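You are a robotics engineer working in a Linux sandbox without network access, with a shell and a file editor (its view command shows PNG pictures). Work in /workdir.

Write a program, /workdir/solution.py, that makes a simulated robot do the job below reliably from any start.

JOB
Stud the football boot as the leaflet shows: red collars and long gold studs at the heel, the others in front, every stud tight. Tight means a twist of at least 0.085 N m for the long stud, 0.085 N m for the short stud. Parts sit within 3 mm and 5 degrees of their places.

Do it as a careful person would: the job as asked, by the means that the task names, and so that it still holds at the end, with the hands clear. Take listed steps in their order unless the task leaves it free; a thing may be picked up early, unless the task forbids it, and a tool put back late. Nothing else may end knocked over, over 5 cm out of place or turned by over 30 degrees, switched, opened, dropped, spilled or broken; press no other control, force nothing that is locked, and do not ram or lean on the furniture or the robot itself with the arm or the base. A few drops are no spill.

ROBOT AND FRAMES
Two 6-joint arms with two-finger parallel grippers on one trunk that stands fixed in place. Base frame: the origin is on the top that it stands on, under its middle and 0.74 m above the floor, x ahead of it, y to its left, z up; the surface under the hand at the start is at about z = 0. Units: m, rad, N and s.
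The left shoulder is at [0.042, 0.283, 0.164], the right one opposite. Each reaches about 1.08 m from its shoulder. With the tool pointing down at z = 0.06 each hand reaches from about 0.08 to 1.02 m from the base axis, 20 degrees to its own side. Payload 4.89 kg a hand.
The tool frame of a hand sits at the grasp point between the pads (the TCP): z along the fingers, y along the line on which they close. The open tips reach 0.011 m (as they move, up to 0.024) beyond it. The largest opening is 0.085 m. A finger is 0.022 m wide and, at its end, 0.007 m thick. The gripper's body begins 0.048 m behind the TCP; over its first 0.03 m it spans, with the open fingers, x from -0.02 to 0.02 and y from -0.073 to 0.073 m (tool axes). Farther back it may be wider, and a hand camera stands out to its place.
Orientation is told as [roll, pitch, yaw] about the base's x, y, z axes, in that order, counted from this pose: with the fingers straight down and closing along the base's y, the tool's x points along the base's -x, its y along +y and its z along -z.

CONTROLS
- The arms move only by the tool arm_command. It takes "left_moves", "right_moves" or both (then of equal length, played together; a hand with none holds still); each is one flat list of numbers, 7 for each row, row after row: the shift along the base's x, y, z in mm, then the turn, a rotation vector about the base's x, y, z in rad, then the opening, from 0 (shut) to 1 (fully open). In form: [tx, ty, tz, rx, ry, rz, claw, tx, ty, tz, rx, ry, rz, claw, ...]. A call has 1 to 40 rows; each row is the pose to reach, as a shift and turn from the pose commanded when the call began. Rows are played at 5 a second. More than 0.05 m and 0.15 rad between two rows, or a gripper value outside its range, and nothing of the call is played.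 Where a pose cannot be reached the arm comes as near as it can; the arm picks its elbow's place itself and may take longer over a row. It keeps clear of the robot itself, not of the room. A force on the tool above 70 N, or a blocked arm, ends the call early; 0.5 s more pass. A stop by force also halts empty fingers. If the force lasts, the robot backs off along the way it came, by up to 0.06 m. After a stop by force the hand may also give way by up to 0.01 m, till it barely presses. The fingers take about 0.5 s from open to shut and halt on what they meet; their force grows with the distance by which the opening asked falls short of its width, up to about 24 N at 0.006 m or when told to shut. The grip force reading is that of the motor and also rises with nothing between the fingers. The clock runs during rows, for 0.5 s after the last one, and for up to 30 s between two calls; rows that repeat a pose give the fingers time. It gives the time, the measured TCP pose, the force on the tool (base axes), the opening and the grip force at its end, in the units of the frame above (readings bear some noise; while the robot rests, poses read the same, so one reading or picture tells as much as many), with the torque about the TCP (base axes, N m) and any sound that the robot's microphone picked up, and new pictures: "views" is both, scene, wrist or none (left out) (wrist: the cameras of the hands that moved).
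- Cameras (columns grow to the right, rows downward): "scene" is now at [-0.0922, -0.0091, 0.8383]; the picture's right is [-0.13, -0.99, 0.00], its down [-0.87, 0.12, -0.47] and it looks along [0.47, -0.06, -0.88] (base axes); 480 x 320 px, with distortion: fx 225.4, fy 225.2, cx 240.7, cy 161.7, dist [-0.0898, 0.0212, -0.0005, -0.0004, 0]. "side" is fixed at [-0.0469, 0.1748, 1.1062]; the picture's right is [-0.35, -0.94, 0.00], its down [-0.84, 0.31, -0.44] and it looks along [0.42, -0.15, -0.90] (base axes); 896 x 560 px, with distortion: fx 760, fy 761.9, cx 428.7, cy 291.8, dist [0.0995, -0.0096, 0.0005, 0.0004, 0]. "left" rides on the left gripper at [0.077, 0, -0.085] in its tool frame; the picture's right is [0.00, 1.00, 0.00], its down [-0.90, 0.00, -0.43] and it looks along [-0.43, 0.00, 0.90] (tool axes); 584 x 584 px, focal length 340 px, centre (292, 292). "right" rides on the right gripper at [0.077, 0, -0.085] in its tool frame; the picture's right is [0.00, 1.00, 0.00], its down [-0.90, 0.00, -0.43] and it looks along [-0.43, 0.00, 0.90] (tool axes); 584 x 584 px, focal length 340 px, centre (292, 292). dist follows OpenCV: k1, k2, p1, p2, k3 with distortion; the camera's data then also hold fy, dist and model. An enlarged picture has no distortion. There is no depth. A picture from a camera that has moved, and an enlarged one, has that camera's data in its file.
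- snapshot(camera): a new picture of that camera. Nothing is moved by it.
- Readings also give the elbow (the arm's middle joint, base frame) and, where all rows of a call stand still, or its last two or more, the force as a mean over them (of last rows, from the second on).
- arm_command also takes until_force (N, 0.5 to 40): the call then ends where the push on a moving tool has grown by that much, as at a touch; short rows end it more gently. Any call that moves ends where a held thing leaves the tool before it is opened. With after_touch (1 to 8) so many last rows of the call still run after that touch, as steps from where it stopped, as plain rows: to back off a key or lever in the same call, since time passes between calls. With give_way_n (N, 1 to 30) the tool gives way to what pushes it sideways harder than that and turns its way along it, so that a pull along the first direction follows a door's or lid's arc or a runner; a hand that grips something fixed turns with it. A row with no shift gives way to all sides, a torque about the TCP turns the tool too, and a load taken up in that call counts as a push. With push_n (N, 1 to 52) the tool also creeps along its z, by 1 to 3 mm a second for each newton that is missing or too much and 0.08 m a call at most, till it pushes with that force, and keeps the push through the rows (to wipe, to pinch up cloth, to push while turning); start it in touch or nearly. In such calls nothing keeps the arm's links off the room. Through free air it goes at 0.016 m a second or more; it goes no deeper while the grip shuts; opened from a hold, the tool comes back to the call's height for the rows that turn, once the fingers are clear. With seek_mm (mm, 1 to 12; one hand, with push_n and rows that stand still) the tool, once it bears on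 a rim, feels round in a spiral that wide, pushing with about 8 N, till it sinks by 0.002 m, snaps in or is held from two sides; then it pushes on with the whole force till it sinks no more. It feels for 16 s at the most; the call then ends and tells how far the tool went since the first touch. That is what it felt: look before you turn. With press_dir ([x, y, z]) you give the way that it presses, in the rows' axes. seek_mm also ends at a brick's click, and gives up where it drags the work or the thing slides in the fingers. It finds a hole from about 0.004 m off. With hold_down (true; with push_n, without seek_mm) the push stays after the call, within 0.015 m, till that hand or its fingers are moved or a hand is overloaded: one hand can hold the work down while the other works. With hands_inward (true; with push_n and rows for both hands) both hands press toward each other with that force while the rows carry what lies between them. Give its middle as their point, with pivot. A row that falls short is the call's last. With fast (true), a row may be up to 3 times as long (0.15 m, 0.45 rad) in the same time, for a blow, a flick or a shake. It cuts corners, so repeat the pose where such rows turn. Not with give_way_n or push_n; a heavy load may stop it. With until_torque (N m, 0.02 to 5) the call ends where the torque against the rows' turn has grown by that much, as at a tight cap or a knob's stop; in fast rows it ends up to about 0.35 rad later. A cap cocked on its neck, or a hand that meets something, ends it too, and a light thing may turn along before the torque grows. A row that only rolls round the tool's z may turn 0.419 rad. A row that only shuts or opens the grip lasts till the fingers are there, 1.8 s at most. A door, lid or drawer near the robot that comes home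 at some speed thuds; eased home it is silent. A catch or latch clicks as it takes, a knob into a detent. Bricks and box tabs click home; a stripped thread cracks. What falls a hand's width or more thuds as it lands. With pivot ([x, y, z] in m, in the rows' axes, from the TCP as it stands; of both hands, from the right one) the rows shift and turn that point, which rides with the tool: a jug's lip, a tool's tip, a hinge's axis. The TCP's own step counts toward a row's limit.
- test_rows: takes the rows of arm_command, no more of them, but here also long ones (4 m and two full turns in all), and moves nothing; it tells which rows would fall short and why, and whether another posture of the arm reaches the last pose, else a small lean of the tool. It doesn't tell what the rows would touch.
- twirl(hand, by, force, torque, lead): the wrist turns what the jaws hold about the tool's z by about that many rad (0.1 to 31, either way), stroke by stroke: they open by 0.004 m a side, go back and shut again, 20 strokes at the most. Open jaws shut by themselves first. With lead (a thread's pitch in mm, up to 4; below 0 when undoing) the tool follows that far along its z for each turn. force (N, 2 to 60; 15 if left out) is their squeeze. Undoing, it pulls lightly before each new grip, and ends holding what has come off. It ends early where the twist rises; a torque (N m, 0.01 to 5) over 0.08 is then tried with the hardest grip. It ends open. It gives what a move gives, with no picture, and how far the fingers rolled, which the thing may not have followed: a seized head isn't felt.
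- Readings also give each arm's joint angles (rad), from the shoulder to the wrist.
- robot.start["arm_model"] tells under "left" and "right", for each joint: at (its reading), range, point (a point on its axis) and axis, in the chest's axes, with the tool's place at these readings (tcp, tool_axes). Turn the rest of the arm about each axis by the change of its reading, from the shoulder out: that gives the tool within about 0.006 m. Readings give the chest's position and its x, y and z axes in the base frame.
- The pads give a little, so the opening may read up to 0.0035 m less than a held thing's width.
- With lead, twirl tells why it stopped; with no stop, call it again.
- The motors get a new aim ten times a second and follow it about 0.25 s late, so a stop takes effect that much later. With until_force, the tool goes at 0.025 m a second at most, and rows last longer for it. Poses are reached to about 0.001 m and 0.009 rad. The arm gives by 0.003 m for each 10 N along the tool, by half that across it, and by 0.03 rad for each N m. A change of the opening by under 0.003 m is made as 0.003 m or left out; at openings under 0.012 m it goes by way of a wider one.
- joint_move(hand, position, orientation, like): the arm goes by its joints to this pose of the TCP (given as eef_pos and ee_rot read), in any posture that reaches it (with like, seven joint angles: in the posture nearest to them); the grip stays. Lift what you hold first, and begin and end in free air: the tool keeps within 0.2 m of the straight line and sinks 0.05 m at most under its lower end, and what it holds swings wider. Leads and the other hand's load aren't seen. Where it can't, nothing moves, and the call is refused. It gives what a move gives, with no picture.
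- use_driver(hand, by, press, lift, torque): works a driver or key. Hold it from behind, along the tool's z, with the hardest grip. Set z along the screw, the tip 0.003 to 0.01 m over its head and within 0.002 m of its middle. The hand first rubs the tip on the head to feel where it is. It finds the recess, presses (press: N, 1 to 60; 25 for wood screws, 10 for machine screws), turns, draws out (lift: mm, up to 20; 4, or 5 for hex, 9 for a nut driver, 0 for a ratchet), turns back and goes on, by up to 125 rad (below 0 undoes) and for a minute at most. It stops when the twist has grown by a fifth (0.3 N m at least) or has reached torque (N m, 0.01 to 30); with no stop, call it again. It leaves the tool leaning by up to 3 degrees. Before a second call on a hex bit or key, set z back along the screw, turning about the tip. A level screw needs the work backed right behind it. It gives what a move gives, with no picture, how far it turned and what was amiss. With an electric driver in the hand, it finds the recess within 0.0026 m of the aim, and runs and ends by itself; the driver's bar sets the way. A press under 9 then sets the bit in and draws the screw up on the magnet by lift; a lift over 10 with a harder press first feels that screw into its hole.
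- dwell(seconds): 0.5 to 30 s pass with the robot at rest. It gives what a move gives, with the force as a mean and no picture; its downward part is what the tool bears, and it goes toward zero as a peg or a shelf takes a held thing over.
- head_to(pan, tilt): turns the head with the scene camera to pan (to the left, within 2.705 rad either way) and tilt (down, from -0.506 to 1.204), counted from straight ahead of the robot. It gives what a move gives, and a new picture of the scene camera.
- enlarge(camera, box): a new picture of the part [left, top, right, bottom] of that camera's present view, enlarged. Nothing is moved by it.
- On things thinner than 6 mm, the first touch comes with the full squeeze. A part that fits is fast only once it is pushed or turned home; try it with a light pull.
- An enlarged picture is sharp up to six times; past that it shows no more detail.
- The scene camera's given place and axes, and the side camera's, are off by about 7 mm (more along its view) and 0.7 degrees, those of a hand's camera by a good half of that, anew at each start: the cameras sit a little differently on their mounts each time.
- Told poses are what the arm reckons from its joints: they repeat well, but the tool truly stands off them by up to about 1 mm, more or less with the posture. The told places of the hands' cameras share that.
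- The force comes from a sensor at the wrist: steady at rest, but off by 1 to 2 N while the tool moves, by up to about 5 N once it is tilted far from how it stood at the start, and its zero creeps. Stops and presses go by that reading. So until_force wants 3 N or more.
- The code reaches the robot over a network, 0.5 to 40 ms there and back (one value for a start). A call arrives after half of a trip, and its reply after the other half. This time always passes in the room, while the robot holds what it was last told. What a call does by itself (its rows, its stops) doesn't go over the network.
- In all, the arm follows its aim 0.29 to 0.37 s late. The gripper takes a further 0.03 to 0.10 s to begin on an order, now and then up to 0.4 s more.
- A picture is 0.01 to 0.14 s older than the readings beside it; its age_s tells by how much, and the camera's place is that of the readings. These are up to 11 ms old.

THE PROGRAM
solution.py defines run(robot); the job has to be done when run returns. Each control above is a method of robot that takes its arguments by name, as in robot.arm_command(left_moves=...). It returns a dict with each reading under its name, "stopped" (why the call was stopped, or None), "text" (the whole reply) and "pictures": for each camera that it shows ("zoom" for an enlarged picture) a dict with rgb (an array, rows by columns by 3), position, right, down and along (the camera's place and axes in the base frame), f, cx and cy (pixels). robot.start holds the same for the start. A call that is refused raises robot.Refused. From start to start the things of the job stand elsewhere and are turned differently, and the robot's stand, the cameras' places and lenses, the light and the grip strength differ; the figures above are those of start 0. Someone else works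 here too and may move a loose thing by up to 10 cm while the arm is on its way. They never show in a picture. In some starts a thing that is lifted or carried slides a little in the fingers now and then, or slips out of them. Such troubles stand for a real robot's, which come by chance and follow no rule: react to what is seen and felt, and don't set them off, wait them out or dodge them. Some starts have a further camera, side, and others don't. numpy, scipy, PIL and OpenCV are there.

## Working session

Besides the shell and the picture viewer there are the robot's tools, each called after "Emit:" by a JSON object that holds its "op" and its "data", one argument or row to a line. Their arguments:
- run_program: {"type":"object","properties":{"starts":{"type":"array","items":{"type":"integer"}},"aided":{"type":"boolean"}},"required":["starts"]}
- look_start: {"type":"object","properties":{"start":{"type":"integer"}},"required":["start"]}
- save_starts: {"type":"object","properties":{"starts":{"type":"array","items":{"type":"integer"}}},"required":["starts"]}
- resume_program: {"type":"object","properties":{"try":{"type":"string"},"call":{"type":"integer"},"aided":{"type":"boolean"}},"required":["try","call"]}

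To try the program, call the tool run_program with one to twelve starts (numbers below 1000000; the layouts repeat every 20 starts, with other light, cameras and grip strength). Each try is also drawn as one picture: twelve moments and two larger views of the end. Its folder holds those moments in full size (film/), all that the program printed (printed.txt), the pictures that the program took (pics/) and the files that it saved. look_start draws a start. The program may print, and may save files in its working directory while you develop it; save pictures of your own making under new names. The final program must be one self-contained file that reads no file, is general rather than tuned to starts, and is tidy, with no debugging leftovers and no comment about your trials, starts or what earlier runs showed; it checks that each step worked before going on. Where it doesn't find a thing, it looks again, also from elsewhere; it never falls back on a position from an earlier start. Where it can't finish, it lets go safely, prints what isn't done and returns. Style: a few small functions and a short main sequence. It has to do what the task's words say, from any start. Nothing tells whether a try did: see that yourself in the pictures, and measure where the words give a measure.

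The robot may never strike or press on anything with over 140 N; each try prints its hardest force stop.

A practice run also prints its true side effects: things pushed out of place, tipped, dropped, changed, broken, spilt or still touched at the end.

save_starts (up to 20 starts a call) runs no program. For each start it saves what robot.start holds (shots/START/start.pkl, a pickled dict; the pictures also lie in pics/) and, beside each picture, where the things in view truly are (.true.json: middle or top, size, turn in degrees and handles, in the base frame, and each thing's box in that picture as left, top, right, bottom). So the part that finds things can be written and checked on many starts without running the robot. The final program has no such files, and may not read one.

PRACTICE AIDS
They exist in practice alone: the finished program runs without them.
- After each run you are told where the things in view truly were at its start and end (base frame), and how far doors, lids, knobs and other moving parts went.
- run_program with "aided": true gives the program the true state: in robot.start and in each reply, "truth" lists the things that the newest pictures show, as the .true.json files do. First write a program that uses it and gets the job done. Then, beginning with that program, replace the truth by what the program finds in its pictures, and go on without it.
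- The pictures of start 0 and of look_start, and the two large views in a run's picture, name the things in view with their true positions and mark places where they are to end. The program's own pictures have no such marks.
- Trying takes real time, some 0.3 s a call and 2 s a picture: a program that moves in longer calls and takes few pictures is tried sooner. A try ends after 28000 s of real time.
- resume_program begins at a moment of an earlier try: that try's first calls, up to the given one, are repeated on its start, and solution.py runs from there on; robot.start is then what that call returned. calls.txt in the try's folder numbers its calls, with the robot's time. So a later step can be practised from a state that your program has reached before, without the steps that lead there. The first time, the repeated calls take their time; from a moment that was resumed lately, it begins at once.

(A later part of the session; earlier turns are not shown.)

View /workdir/work/scenes0.png

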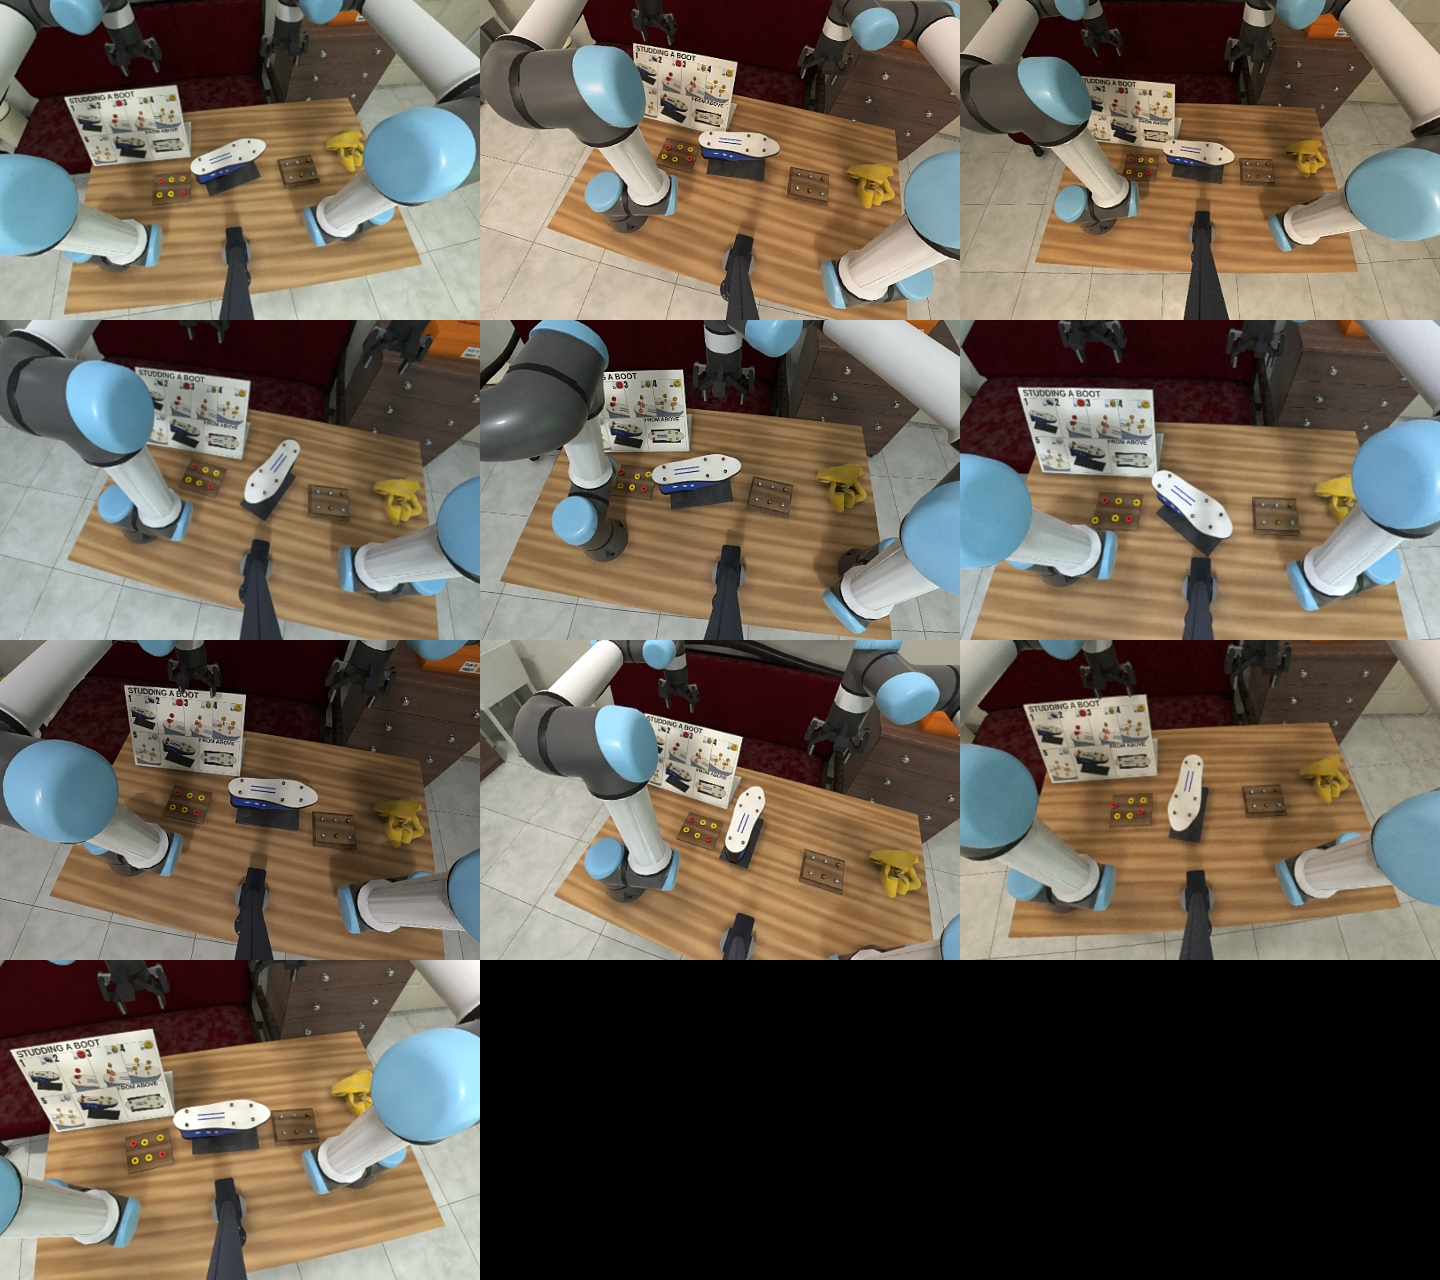

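View /workdir/work/scenes1.png

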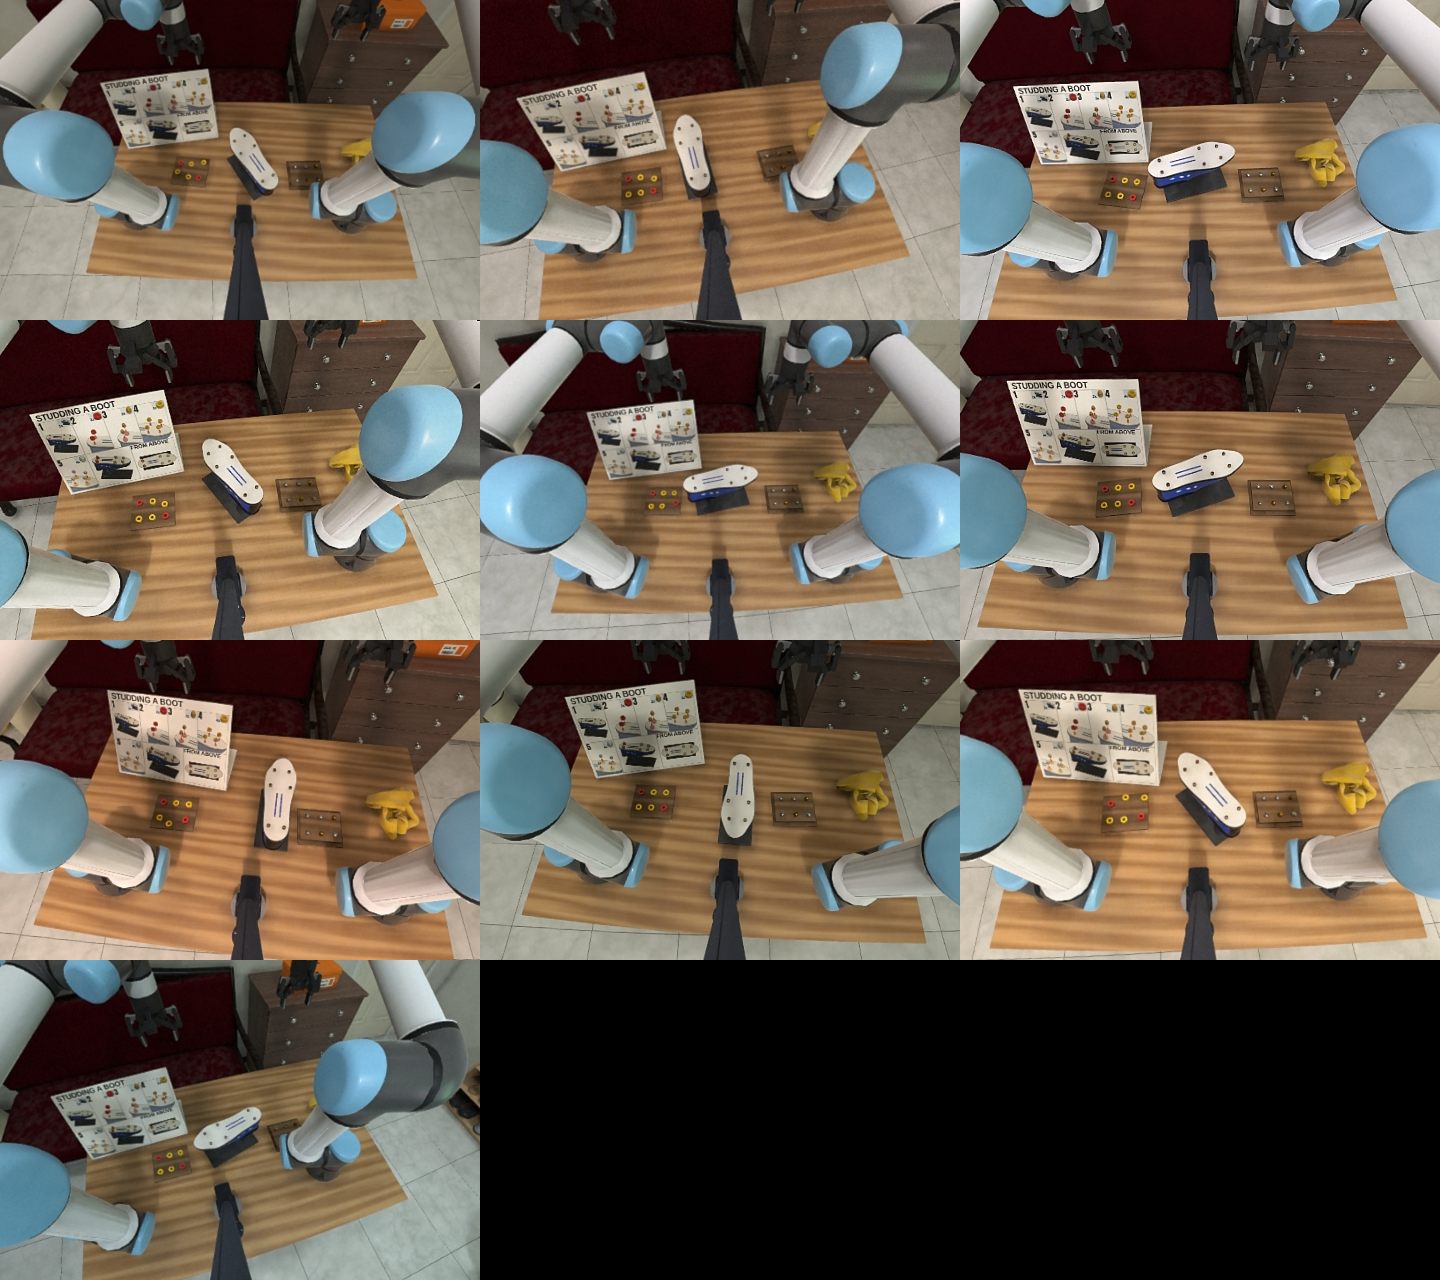

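```bash
cd /workdir; cat > solution.py <<'E'
import numpy as np, cv2
from scipy.spatial.transform import Rotation as Rot

def save(n, p):
    cv2.imwrite(n+'.png', p['rgb'][:,:,::-1])

def run(robot):
    r = robot.enlarge(camera='scene', box=[55, 60, 205, 165]); save('leaf', r['pictures']['zoom'])
    print({k:v for k,v in r['pictures']['zoom'].items() if k!='rgb'}, r['pictures']['zoom']['rgb'].shape)
    print(r['text'])
    print(r.keys())
    r = robot.enlarge(camera='scene', box=[55, 60, 130, 115]); save('leaf1', r['pictures']['zoom'])
    r = robot.enlarge(camera='scene', box=[120, 60, 200, 115]); save('leaf2', r['pictures']['zoom'])
    r = robot.enlarge(camera='scene', box=[65, 105, 140, 160]); save('leaf3', r['pictures']['zoom'])
    r = robot.enlarge(camera='scene', box=[125, 105, 200, 160]); save('leaf4', r['pictures']['zoom'])
    r = robot.enlarge(camera='scene', box=[120, 140, 350, 240]); save('all', r['pictures']['zoom'])
    print([m for m in dir(robot) if not m.startswith('_')])
E
```

```text
(no output)
```

Emit:
{"op": "run_program", "data": {
  "starts": [5],
  "aided": true
}}

```text
start 5: the program ran to its end; ended at 0 s after 6 calls; force stops 0; side effects: none; picture: runs/002_start5/film.png
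truly, at the start (base frame, m): football boot middle [0.208, 0.033, 0.086], turned -128.0 degrees; red stud collar middle [0.265, 0.325, 0.014], turned -90.0 degrees; red stud collar middle [0.205, 0.235, 0.014], turned -90.0 degrees; yellow stud collar middle [0.194, 0.344, 0.014], turned -47.0 degrees; yellow stud collar middle [0.205, 0.28, 0.014], turned -90.0 degrees; yellow stud collar middle [0.265, 0.28, 0.014], turned -90.0 degrees; yellow stud collar middle [0.263, 0.219, 0.014], turned -94.0 degrees; long stud middle [0.211, -0.238, 0.025], turned -90.0 degrees; long stud middle [0.271, -0.283, 0.025], turned -90.0 degrees; short stud middle [0.211, -0.193, 0.023], turned -90.0 degrees; short stud middle [0.271, -0.193, 0.023], turned -90.0 degrees; short stud middle [0.271, -0.238, 0.023], turned -90.0 degrees; short stud middle [0.211, -0.283, 0.023], turned -90.0 degrees; boot leaflet middle [0.464, 0.374, 0.133], turned -90.0 degrees
truly, at the end (base frame, m): football boot middle [0.208, 0.033, 0.086], turned -128.0 degrees; red stud collar middle [0.265, 0.325, 0.014], turned -90.0 degrees; red stud collar middle [0.205, 0.235, 0.014], turned -90.0 degrees; yellow stud collar middle [0.194, 0.344, 0.014], turned -47.0 degrees; yellow stud collar middle [0.205, 0.28, 0.014], turned -90.0 degrees; yellow stud collar middle [0.265, 0.28, 0.014], turned -90.0 degrees; yellow stud collar middle [0.263, 0.219, 0.014], turned -94.0 degrees; long stud middle [0.211, -0.238, 0.025], turned -90.0 degrees; long stud middle [0.271, -0.283, 0.025], turned -90.0 degrees; short stud middle [0.211, -0.193, 0.023], turned -90.0 degrees; short stud middle [0.271, -0.193, 0.023], turned -90.0 degrees; short stud middle [0.271, -0.238, 0.023], turned -90.0 degrees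; short stud middle [0.211, -0.283, 0.023], turned -90.0 degrees; boot leaflet middle [0.464, 0.374, 0.133], turned -90.0 degrees
{'position': array([-0.0921,  0.0027,  0.8378]), 'right': array([ 0.0391, -0.9992,  0.    ]), 'down': array([-0.8836, -0.0346, -0.4671]), 'along': array([ 0.4667,  0.0183, -0.8842]), 'f': 797.0, 'cx': 574.4, 'cy': 309.7, 'age_s': 0.025} (320, 480, 3)
2.90 times; it has an f, cx and cy of its own
dict_keys(['stopped', 'text', '2.90 times; it has an f, cx and cy of its own', 'truth', 'pictures'])
['Refused', 'start']
```

```bash
cd /workdir; ls -R runs/002_start5; cd runs/002_start5; python3 -c "
import cv2,numpy as np
L=[cv2.imread(f'leaf{i}.png') for i in (1,2,3,4)]
L=[cv2.resize(l,(720,520),interpolation=cv2.INTER_CUBIC) for l in L]
cv2.imwrite('/workdir/work/a.png',np.vstack([np.hstack(L[:2]),np.hstack(L[2:])]))"
```

```text
runs/002_start5:
all.png
calls.txt
film
film.png
leaf.png
leaf1.png
leaf2.png
leaf3.png
leaf4.png
pics
printed.txt
solution.py

runs/002_start5/film:
00_0s.png
01_0s.png
02_0s.png
03_0s.png
04_0s.png
05_0s.png
06_0s.png
07_0s.png
08_0s.png
09_0s.png
10_0s.png
11_0s.png

runs/002_start5/pics:
000_left.json
000_left.png
000_right.json
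000_right.png
000_scene.json
000_scene.png
000_side.json
000_side.png
001_zoom.json
001_zoom.png
002_zoom.json
002_zoom.png
003_zoom.json
003_zoom.png
004_zoom.json
004_zoom.png
005_zoom.json
005_zoom.png
006_zoom.json
006_zoom.png
```

View /workdir/work/a.png

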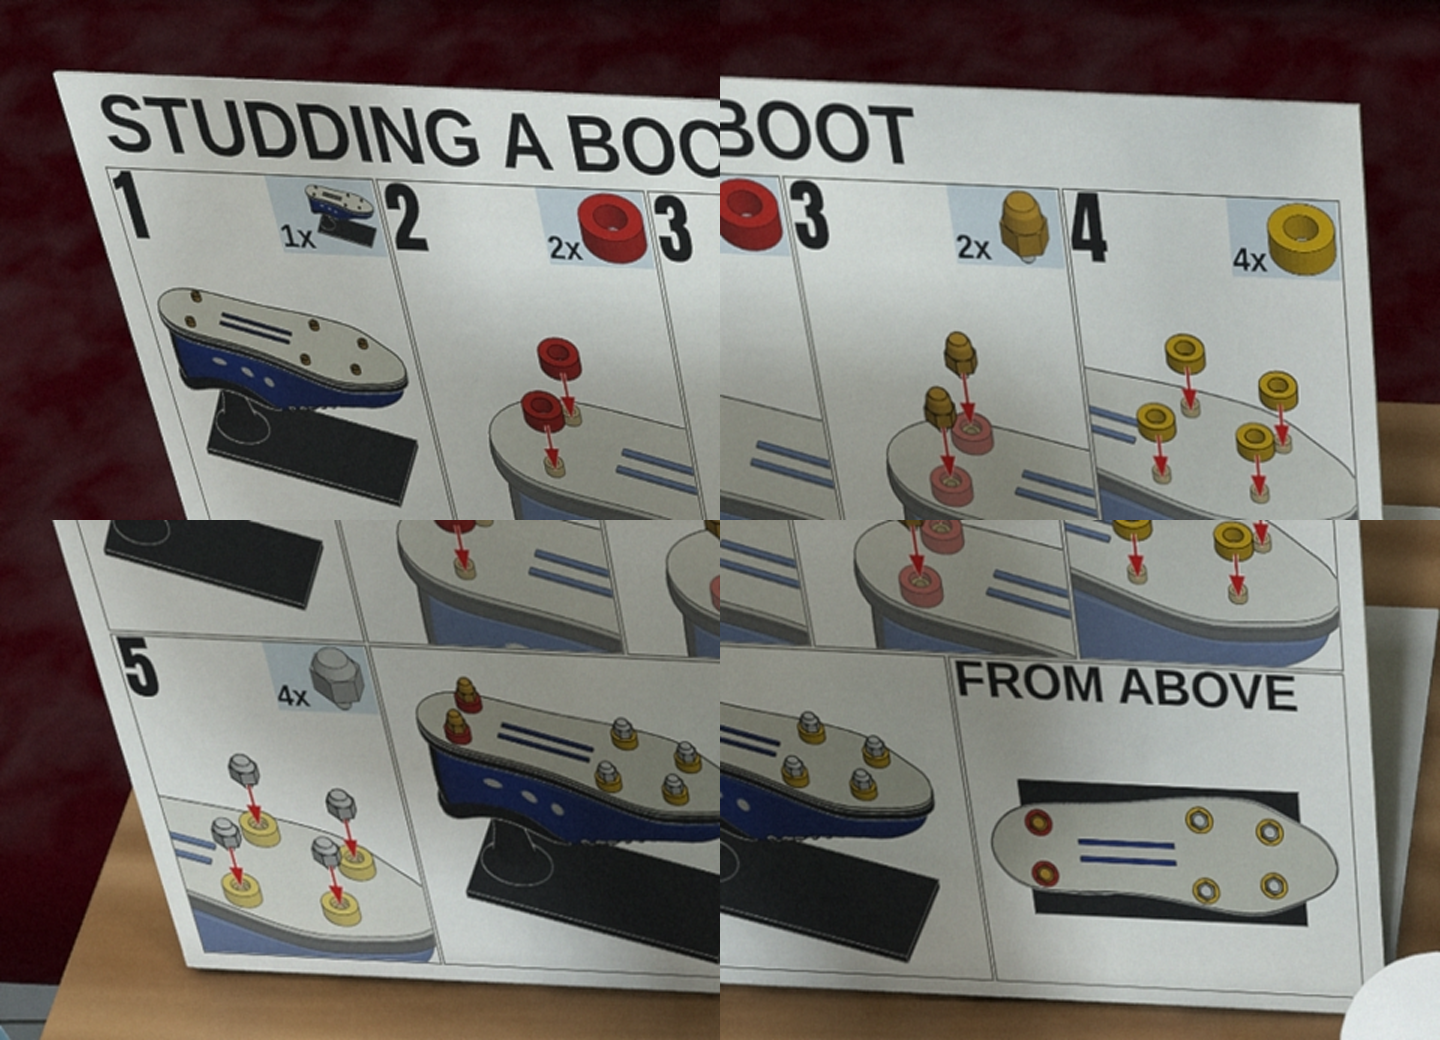

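View /workdir/runs/002_start5/film.png

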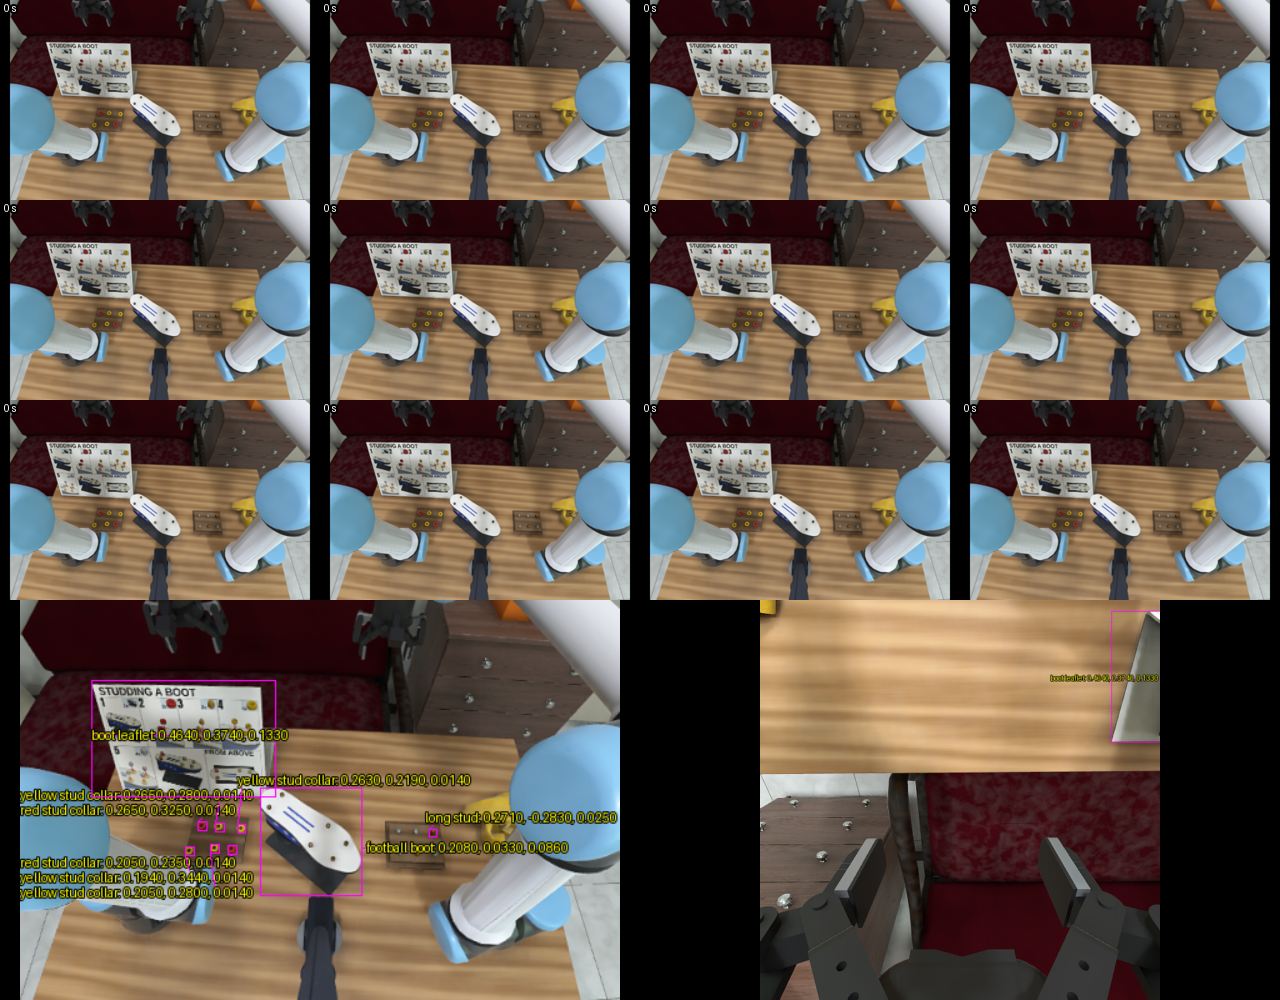

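```bash
cd /workdir; cat > work/base.py <<'E'
import numpy as np, cv2, pickle
from scipy.spatial.transform import Rotation as Rot
DOWN = np.diag([-1., 1., -1.])
def save(n, p):
    cv2.imwrite(n+'.png', p['rgb'][:,:,::-1])
def rz(a): return Rot.from_euler('z', a)
class Hand:
    def __init__(s, robot, side):
        s.robot, s.side = robot, side
        s.take(robot.start); s.sync(); s.claw = min(1, s.r[side+'_width']/0.085)
    def take(s, r):
        s.r = r
        s.pos = np.array(r[s.side+'_eef_pos']); s.rot = Rot.from_euler('xyz', r[s.side+'_ee_rot'])
        s.force = np.array(r[s.side+'_force']); s.width = r[s.side+'_width']
        return r
    def sync(s): s.cp, s.cr = s.pos.copy(), s.rot
    def go(s, pos=None, rot=None, claw=None, step=0.04, hold=0, **kw):
        pos = s.cp if pos is None else np.array(pos, float); rot = s.cr if rot is None else rot
        if claw is not None: s.claw = claw
        d = pos - s.cp; w = (rot * s.cr.inv()).as_rotvec()
        n = int(max(1, np.ceil(np.linalg.norm(d)/step), np.ceil(np.linalg.norm(w)/0.14)))
        rows = [[*(d*1000*k/n), *(w*k/n), s.claw] for k in range(1, n+1)]
        rows += [rows[-1]]*hold
        r = s.take(s.robot.arm_command(**{s.side+'_moves': [float(v) for row in rows for v in row]}, **kw))
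        s.cp, s.cr = pos, rot
        if r['stopped']: print('STOP', r['stopped']); s.sync()
        return r
def things(r, name): return [t for t in r['truth'] if t['name']==name]
E
cat work/base.py > solution.py; cat >> solution.py <<'E'
def run(robot):
    L, R = Hand(robot,'left'), Hand(robot,'right')
    print(robot.start['truth'][:3])
    T = robot.start
    boot = np.array(things(T,'football boot')[0]['centre'])
    red = np.array(things(T,'red stud collar')[0]['centre'])
    lg = np.array(things(T,'long stud')[0]['centre'])
    r = R.go([lg[0], lg[1], 0.30], rz(0))
    r = R.go([lg[0]+0.02, lg[1], 0.08], rz(0), views='wrist'); print(r['text']); save('studs', r['pictures']['right'])
    r = robot.enlarge(camera='right', box=[150,150,434,434]); save('studs_z', r['pictures']['zoom'])
    r = R.go([lg[0]-0.02, lg[1], 0.06], Rot.from_euler('y',-0.5), views='wrist');  save('studs2', r['pictures']['right'])
    r = robot.enlarge(camera='right', box=[150,200,434,484]); save('studs2_z', r['pictures']['zoom'])
    R.go([lg[0], lg[1], 0.30], rz(0))
    r = R.go([boot[0], boot[1], 0.30], rz(0), views='wrist');  save('boot', r['pictures']['right'])
    r = R.go([boot[0], boot[1]-0.07, 0.21], rz(0), claw=0.3, views='wrist');  save('boot2', r['pictures']['right'])
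    r = robot.enlarge(camera='right', box=[150,150,434,434]); save('boot2_z', r['pictures']['zoom'])
    R.go([lg[0], lg[1], 0.30], rz(0))
    L.go([red[0]-0.03, red[1]-0.02, 0.35], rz(0))
    r = L.go([red[0]-0.03, red[1]-0.02, 0.06], rz(0), claw=0.4, views='both');  save('col', r['pictures']['left']); save('sc', r['pictures']['scene'])
    r = robot.enlarge(camera='left', box=[150,150,434,434]); save('col_z', r['pictures']['zoom'])
    print(r['pictures']['zoom']['rgb'].shape, r['text'])
E
```

```text
(no output)
```

Emit:
{"op": "run_program", "data": {
  "starts": [1],
  "aided": true
}}

```text
start 1: the program ran to its end; ended at 18 s after 13 calls; force stops 0; side effects: none; picture: runs/003_start1/film.png
truly, at the start (base frame, m): football boot middle [0.352, 0.093, 0.086], turned -82.0 degrees; red stud collar middle [0.348, 0.377, 0.014], turned -171.0 degrees; red stud collar middle [0.324, 0.275, 0.014], turned -49.0 degrees; yellow stud collar middle [0.305, 0.375, 0.014], turned -90.0 degrees; yellow stud collar middle [0.305, 0.33, 0.014], turned -90.0 degrees; yellow stud collar middle [0.365, 0.33, 0.014], turned -90.0 degrees; yellow stud collar middle [0.365, 0.285, 0.014], turned -90.0 degrees; long stud middle [0.309, -0.192, 0.025], turned -88.0 degrees; long stud middle [0.371, -0.235, 0.025], turned -88.0 degrees; short stud middle [0.308, -0.147, 0.023], turned -88.0 degrees; short stud middle [0.368, -0.145, 0.023], turned -88.0 degrees; short stud middle [0.369, -0.19, 0.023], turned -88.0 degrees; short stud middle [0.311, -0.237, 0.023], turned -88.0 degrees; boot leaflet middle [0.57, 0.38, 0.133], turned -91.0 degrees; stud board middle [0.339, -0.191, 0.01], turned -88.0 degrees; collar board middle [0.335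, 0.33, 0.005], turned -90.0 degrees
truly, at the end (base frame, m): football boot middle [0.352, 0.093, 0.086], turned -82.0 degrees; red stud collar middle [0.348, 0.377, 0.014], turned -171.0 degrees; red stud collar middle [0.324, 0.275, 0.014], turned -49.0 degrees; yellow stud collar middle [0.305, 0.375, 0.014], turned -90.0 degrees; yellow stud collar middle [0.305, 0.33, 0.014], turned -90.0 degrees; yellow stud collar middle [0.365, 0.33, 0.014], turned -90.0 degrees; yellow stud collar middle [0.365, 0.285, 0.014], turned -90.0 degrees; long stud middle [0.309, -0.192, 0.025], turned -88.0 degrees; long stud middle [0.371, -0.235, 0.025], turned -88.0 degrees; short stud middle [0.308, -0.147, 0.023], turned -88.0 degrees; short stud middle [0.368, -0.145, 0.023], turned -88.0 degrees; short stud middle [0.369, -0.19, 0.023], turned -88.0 degrees; short stud middle [0.311, -0.237, 0.023], turned -88.0 degrees; collar board middle [0.335, 0.33, 0.005], turned -90.0 degrees; boot leaflet middle [0.57, 0.38, 0.133], turned -91.0 degrees; stud board middle [0.339, -0.191, 0.01], turned -88.0 degrees
[{'name': 'football boot', 'centre': [0.352, 0.093, 0.086], 'size': [0.275, 0.11, 0.171], 'yaw': -82.0, 'tilt': 0, 'foot_top_z': [0.0, 0.171]}, {'name': 'red stud collar', 'centre': [0.348, 0.377, 0.014], 'size': [0.021, 0.02, 0.009], 'yaw': -171.0, 'tilt': 0, 'foot_top_z': [0.009, 0.018]}, {'name': 'red stud collar', 'centre': [0.324, 0.275, 0.014], 'size': [0.021, 0.02, 0.009], 'yaw': -49.0, 'tilt': 0, 'foot_top_z': [0.009, 0.018]}]
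t: 4.0
left_eef_pos: [0.5741, 0.4407, 0.3423]
left_ee_rot: [0.0, 0.0, 0.0]
left_force: [0.1, 0.2, 0.1]
left_torque: [-0.03, 0.01, 0.0]
left_width: 0.0853
left_finger_force: 0.1
left_joint angles: [-0.304, 0.012, 0.0, 1.571, 1.581, 1.571, -0.304]
left_elbow: [0.0671, 0.415, 0.589]
right_eef_pos: [0.3286, -0.1922, 0.0803]
right_ee_rot: [-0.002, 0.002, 0.0]
right_force: [0.0, 1.7, 0.6]
right_torque: [-0.26, 0.02, 0.03]
right_width: 0.0853
right_finger_force: 0.0
right_joint angles: [0.314, -0.155, 0.0, 2.456, 2.299, 1.571, 0.314]
right_elbow: [-0.005, -0.4339, 0.5841]
right joints allow a turn about the tool's z of: [2.618, -3.316]
chest position: [-0.0, -0.0, 0.1641]
chest axes: [[1.0, 0.0, 0.0], [0.0, 1.0, 0.0], [0.0, 0.0, 1.0]]
head pan, tilt: [0.272, 1.065]
(584, 584, 3) 2.06 times; it has an f, cx and cy of its own
```

```bash
cd /workdir; cat > work/mont.py <<'E'
import cv2,numpy as np,sys
def mont(files,out='/workdir/work/a.png',cols=3,size=480):
    L=[]
    for f in files:
        im=cv2.imread(f) if isinstance(f,str) else f
        s=size/max(im.shape[:2]); im=cv2.resize(im,None,fx=s,fy=s,interpolation=cv2.INTER_AREA if s<1 else cv2.INTER_CUBIC)
        c=np.zeros((size,size,3),np.uint8); c[:im.shape[0],:im.shape[1]]=im[:size,:size]
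        if isinstance(f,str): cv2.putText(c,f.split('/')[-1][:-4],(3,14),0,0.45,(0,255,0),1)
        L.append(c)
    while len(L)%cols: L.append(np.zeros_like(L[0]))
    cv2.imwrite(out,np.vstack([np.hstack(L[i:i+cols]) for i in range(0,len(L),cols)]))
if __name__=='__main__':
    mont(sys.argv[3:],cols=int(sys.argv[1]),size=int(sys.argv[2]))
E
cd runs/003_start1; python3 /workdir/work/mont.py 3 500 studs.png studs_z.png studs2_z.png boot.png boot2.png boot2_z.png col.png col_z.png sc.png
```

```text
(no output)
```

View /workdir/work/a.png

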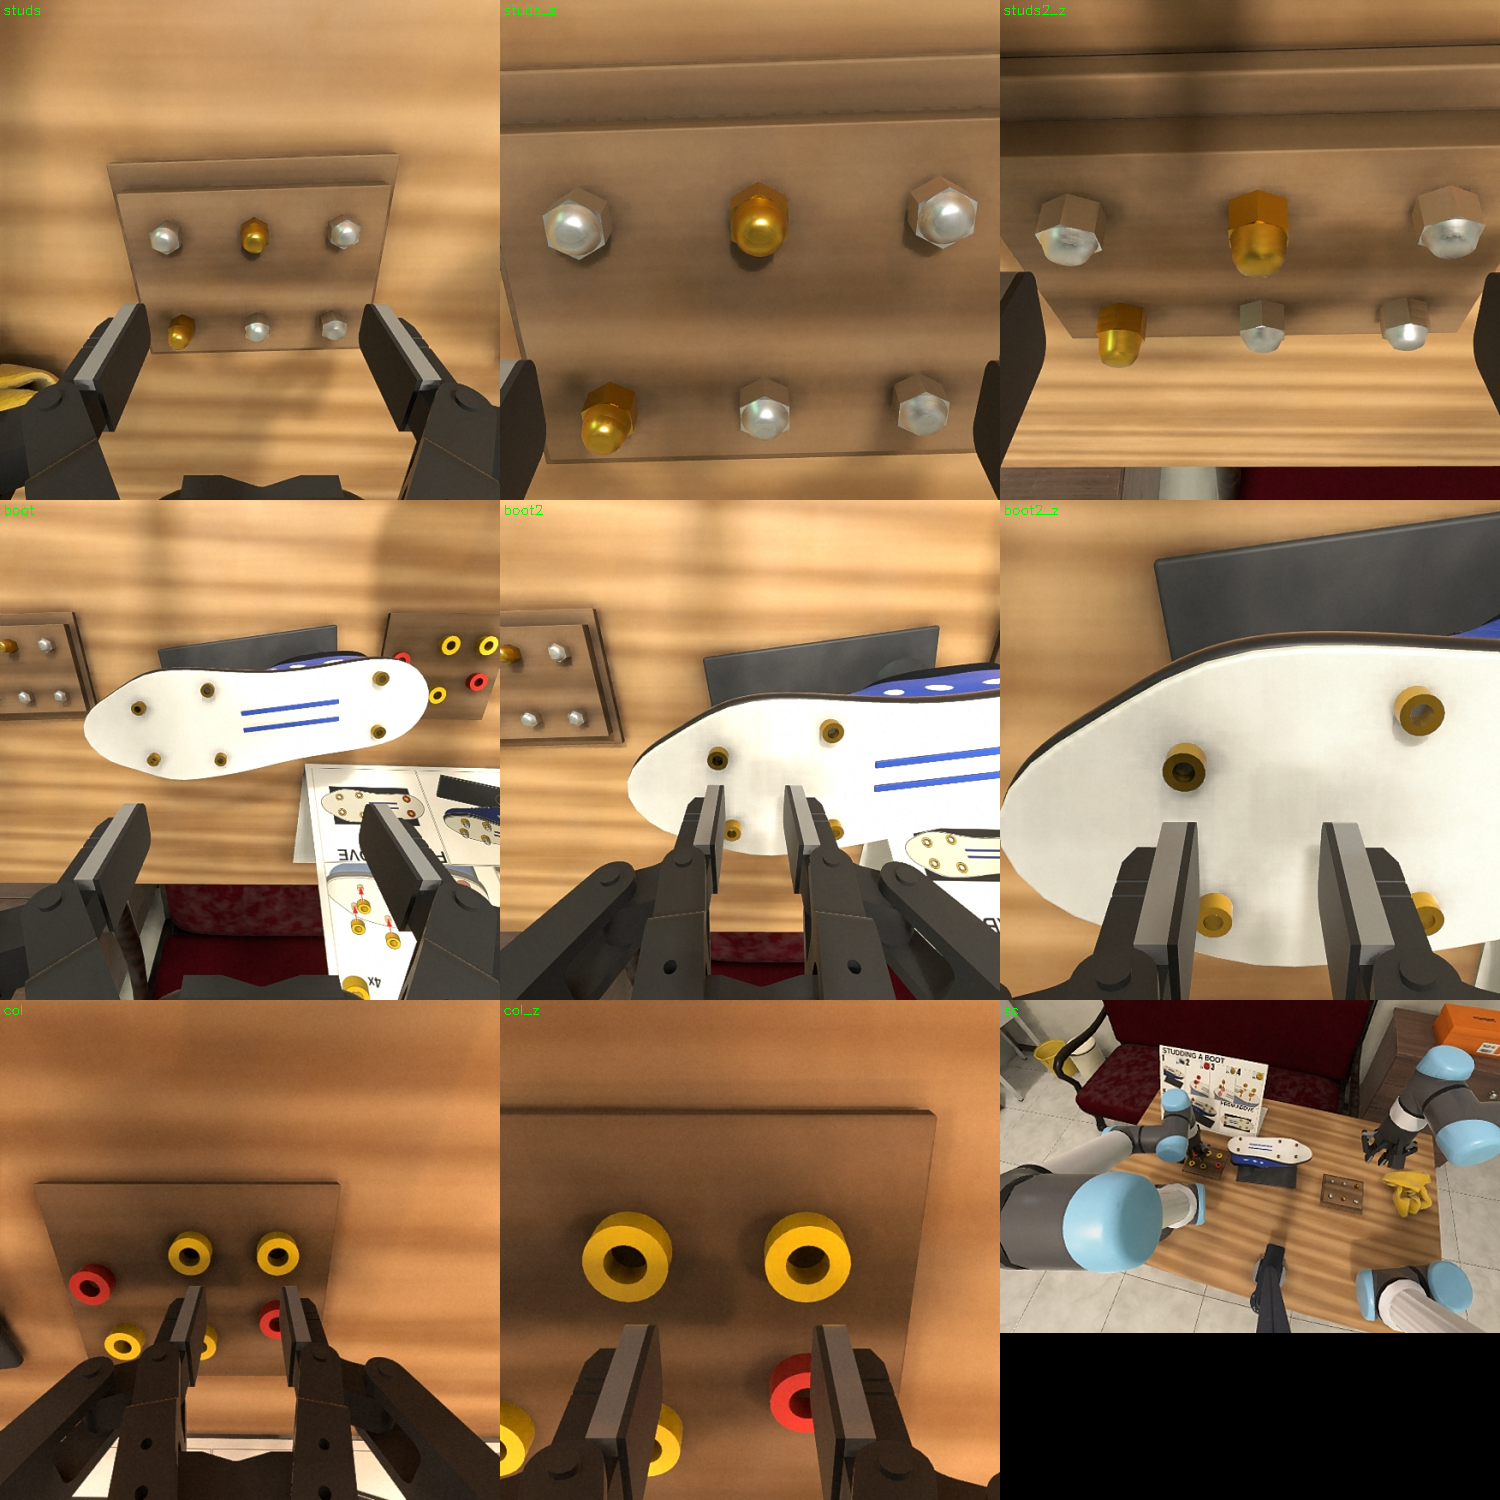

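```bash
cd /workdir; cat work/base.py > solution.py; cat >> solution.py <<'E'
def proj(p, X):
    d = np.array(X) - p['position']
    return np.array([p['cx']+p['f']*(d@p['right'])/(d@p['along']), p['cy']+p['f']*(d@p['down'])/(d@p['along'])])
def zoom(robot, side, p, X, half):
    u = proj(p, X); u = np.clip(u, half, 584-half)
    return robot.enlarge(camera=side, box=[int(u[0]-half), int(u[1]-half), int(u[0]+half), int(u[1]+half)])['pictures']['zoom']
def run(robot):
    L, R = Hand(robot,'left'), Hand(robot,'right')
    T = robot.start
    b = things(T,'football boot')[0]
    boot = np.array(b['centre']); yaw = np.radians(b['yaw'])
    lg = np.array(things(T,'long stud')[0]['centre'])
    out = []
    R.go([boot[0], boot[1], 0.32], rz(0))
    for a in (0, 0.8, 1.57, 2.3, -0.8, -1.57, -2.5):
        r = R.go([boot[0], boot[1], 0.29], rz(a), views='wrist', hold=2)
        out.append(('boot', r['pictures']['right'], r['right_eef_pos'], r['right_ee_rot']))
    R.go([boot[0], boot[1], 0.29], rz(0))
    for rot, dp in ((Rot.from_euler('y',-0.5), [-0.03,0,0.25]), (Rot.from_euler('y',0.43), [0.08,0,0.28]), (Rot.from_euler('x',0.5), [0.03,-0.06,0.28]), (rz(0), [0.03,0.0,0.24])):
        r = R.go([boot[0]+dp[0], boot[1]+dp[1], dp[2]], rot, views='wrist', hold=2)
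        out.append(('boot', r['pictures']['right'], r['right_eef_pos'], r['right_ee_rot']))
    # a socket close up
    s = boot + rz(yaw).apply([0.085, -0.024, 0]); s[2] = 0.169
    for rot, dp in ((rz(0), [0.02,0,0.03]), (Rot.from_euler('y',-0.6), [0.0,0,0.035]), (Rot.from_euler('y',0.43), [0.03,0,0.05])):
        r = R.go(s+dp, rot, views='wrist', hold=2); p = r['pictures']['right']
        out.append(('sock', p, r['right_eef_pos'], r['right_ee_rot']))
        z = zoom(robot,'right',p,s,50); out.append(('sockz', z, None, None))
    R.go([boot[0], boot[1], 0.29], rz(0))
    R.go([lg[0], lg[1], 0.29], rz(0))
    for a in (0, 1.57, -1.57):
        r = R.go(lg+[0,0,0.04], rz(a), views='wrist', hold=2); p = r['pictures']['right']
        out.append(('stud', p, r['right_eef_pos'], r['right_ee_rot']))
        z = zoom(robot,'right',p,lg,50); out.append(('studz', z, None, None))
    pickle.dump(out, open('data.pkl','wb'))
E
```

```text
(no output)
```

Emit:
{"op": "run_program", "data": {
  "starts": [1],
  "aided": true
}}

```text
start 1: the program ran to its end; ended at 55 s after 27 calls; force stops 0; side effects: none; picture: runs/004_start1/film.png
truly, at the start (base frame, m): football boot middle [0.352, 0.093, 0.086], turned -82.0 degrees; red stud collar middle [0.348, 0.377, 0.014], turned -171.0 degrees; red stud collar middle [0.324, 0.275, 0.014], turned -49.0 degrees; yellow stud collar middle [0.305, 0.375, 0.014], turned -90.0 degrees; yellow stud collar middle [0.305, 0.33, 0.014], turned -90.0 degrees; yellow stud collar middle [0.365, 0.33, 0.014], turned -90.0 degrees; yellow stud collar middle [0.365, 0.285, 0.014], turned -90.0 degrees; long stud middle [0.309, -0.192, 0.025], turned -88.0 degrees; long stud middle [0.371, -0.235, 0.025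], turned -88.0 degrees; short stud middle [0.308, -0.147, 0.023], turned -88.0 degrees; short stud middle [0.368, -0.145, 0.023], turned -88.0 degrees; short stud middle [0.369, -0.19, 0.023], turned -88.0 degrees; short stud middle [0.311, -0.237, 0.023], turned -88.0 degrees; boot leaflet middle [0.57, 0.38, 0.133], turned -91.0 degrees; stud board middle [0.339, -0.191, 0.01], turned -88.0 degrees; collar board middle [0.335, 0.33, 0.005], turned -90.0 degrees
truly, at the end (base frame, m): football boot middle [0.352, 0.093, 0.086], turned -82.0 degrees; red stud collar middle [0.348, 0.377, 0.014], turned -171.0 degrees; red stud collar middle [0.324, 0.275, 0.014], turned -49.0 degrees; yellow stud collar middle [0.305, 0.375, 0.014], turned -90.0 degrees; yellow stud collar middle [0.305, 0.33, 0.014], turned -90.0 degrees; yellow stud collar middle [0.365, 0.33, 0.014], turned -90.0 degrees; yellow stud collar middle [0.365, 0.285, 0.014], turned -90.0 degrees; long stud middle [0.309, -0.192, 0.025], turned -88.0 degrees; long stud middle [0.371, -0.235, 0.025], turned -88.0 degrees; short stud middle [0.308, -0.147, 0.023], turned -88.0 degrees; short stud middle [0.368, -0.145, 0.023], turned -88.0 degrees; short stud middle [0.369, -0.19, 0.023], turned -88.0 degrees; short stud middle [0.311, -0.237, 0.023], turned -88.0 degrees; stud board middle [0.339, -0.191, 0.01], turned -88.0 degrees; yellow duster middle [0.421, -0.428, 0.022], its own corners [[0.392, -0.474, 0.001], [0.306, -0.415, 0.001], [0.458, -0.456, 0.052], [0.48, -0.511, 0.001]], 20% lying open; boot leaflet middle [0.57, 0.38, 0.133], turned -91.0 degrees
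```

```bash
cd /workdir; cat > work/v1.py <<'E'
import pickle,sys; sys.path.insert(0,'work')
from mont import *
D=pickle.load(open('runs/004_start1/data.pkl','rb'))
mont([d[1]['rgb'][:,:,::-1].copy() for d in D if d[0]=='boot'],'work/a.png',4,350)
mont([d[1]['rgb'][:,:,::-1].copy() for d in D if d[0] in('sockz','studz')],'work/b.png',3,450)
for d in D: print(d[0],d[1]['position'],d[1]['f'],d[1]['cx'],d[1]['cy'],d[2],d[3])
E
python3 work/v1.py
```

```text
boot [0.2754 0.0937 0.3748] 339.5 292.0 292.0 [0.3521, 0.0931, 0.2903] [0.0, 0.0, 0.0]
boot [0.2988 0.0382 0.3746] 339.5 292.0 292.0 [0.3519, 0.0931, 0.2902] [0.0, 0.0, 0.803]
boot [0.352  0.0167 0.3746] 339.5 292.0 292.0 [0.3518, 0.0931, 0.2901] [0.002, 0.0, 1.569]
boot [0.4035 0.0365 0.3745] 339.5 292.0 292.0 [0.3518, 0.0932, 0.2901] [0.001, -0.002, 2.299]
boot [0.2989 0.1491 0.3741] 339.5 292.0 292.0 [0.3521, 0.0932, 0.2897] [0.0, -0.002, -0.8]
boot [0.3522 0.1706 0.374 ] 339.5 292.0 292.0 [0.352, 0.0932, 0.2897] [0.0, -0.002, -1.567]
boot [0.4004 0.153  0.3746] 339.5 292.0 292.0 [0.3521, 0.0921, 0.29] [-0.002, -0.002, -2.239]
boot [0.2176 0.0731 0.289 ] 339.5 292.0 292.0 [0.3229, 0.0924, 0.2504] [-0.143, -0.48, 0.297]
boot [0.4    0.0728 0.3881] 339.5 292.0 292.0 [0.4322, 0.0926, 0.2803] [0.121, 0.41, 0.29]
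boot [ 0.3089 -0.0249  0.3453] 339.5 292.0 292.0 [0.3828, 0.0327, 0.2806] [0.48, -0.126, 0.236]
boot [0.3079 0.0732 0.3239] 339.5 292.0 292.0 [0.3821, 0.0923, 0.24] [-0.005, -0.003, 0.265]
sock [ 0.2866 -0.014   0.2837] 339.5 292.0 292.0 [0.361, 0.0052, 0.1993] [-0.004, -0.003, 0.263]
sockz [ 0.2866 -0.014   0.2837] 1982.7 216.1 268.6 None None
sock [ 0.2322 -0.0146  0.2322] 339.5 292.0 292.0 [0.3406, 0.0052, 0.2043] [-0.173, -0.576, 0.316]
sockz [ 0.2322 -0.0146  0.2322] 1982.7 216.1 251.1 None None
sock [ 0.3384 -0.0146  0.3268] 339.5 292.0 292.0 [0.3706, 0.0045, 0.219] [0.116, 0.412, 0.285]
sockz [ 0.3384 -0.0146  0.3267] 1982.7 268.6 274.5 None None
stud [ 0.2355 -0.2114  0.1495] 339.5 292.0 292.0 [0.3093, -0.1928, 0.065] [-0.003, 0.0, 0.258]
studz [ 0.2355 -0.2114  0.1495] 1982.7 292.0 87.6 None None
stud [ 0.3295 -0.2662  0.1492] 339.5 292.0 292.0 [0.3093, -0.1927, 0.0647] [0.0, 0.0, 1.833]
studz [ 0.3295 -0.2662  0.1492] 1982.7 286.2 75.9 None None
stud [ 0.2904 -0.1176  0.1491] 339.5 292.0 292.0 [0.3094, -0.1929, 0.0648] [-0.005, -0.002, -1.309]
studz [ 0.2904 -0.1176  0.1491] 1982.7 303.7 81.8 None None
```

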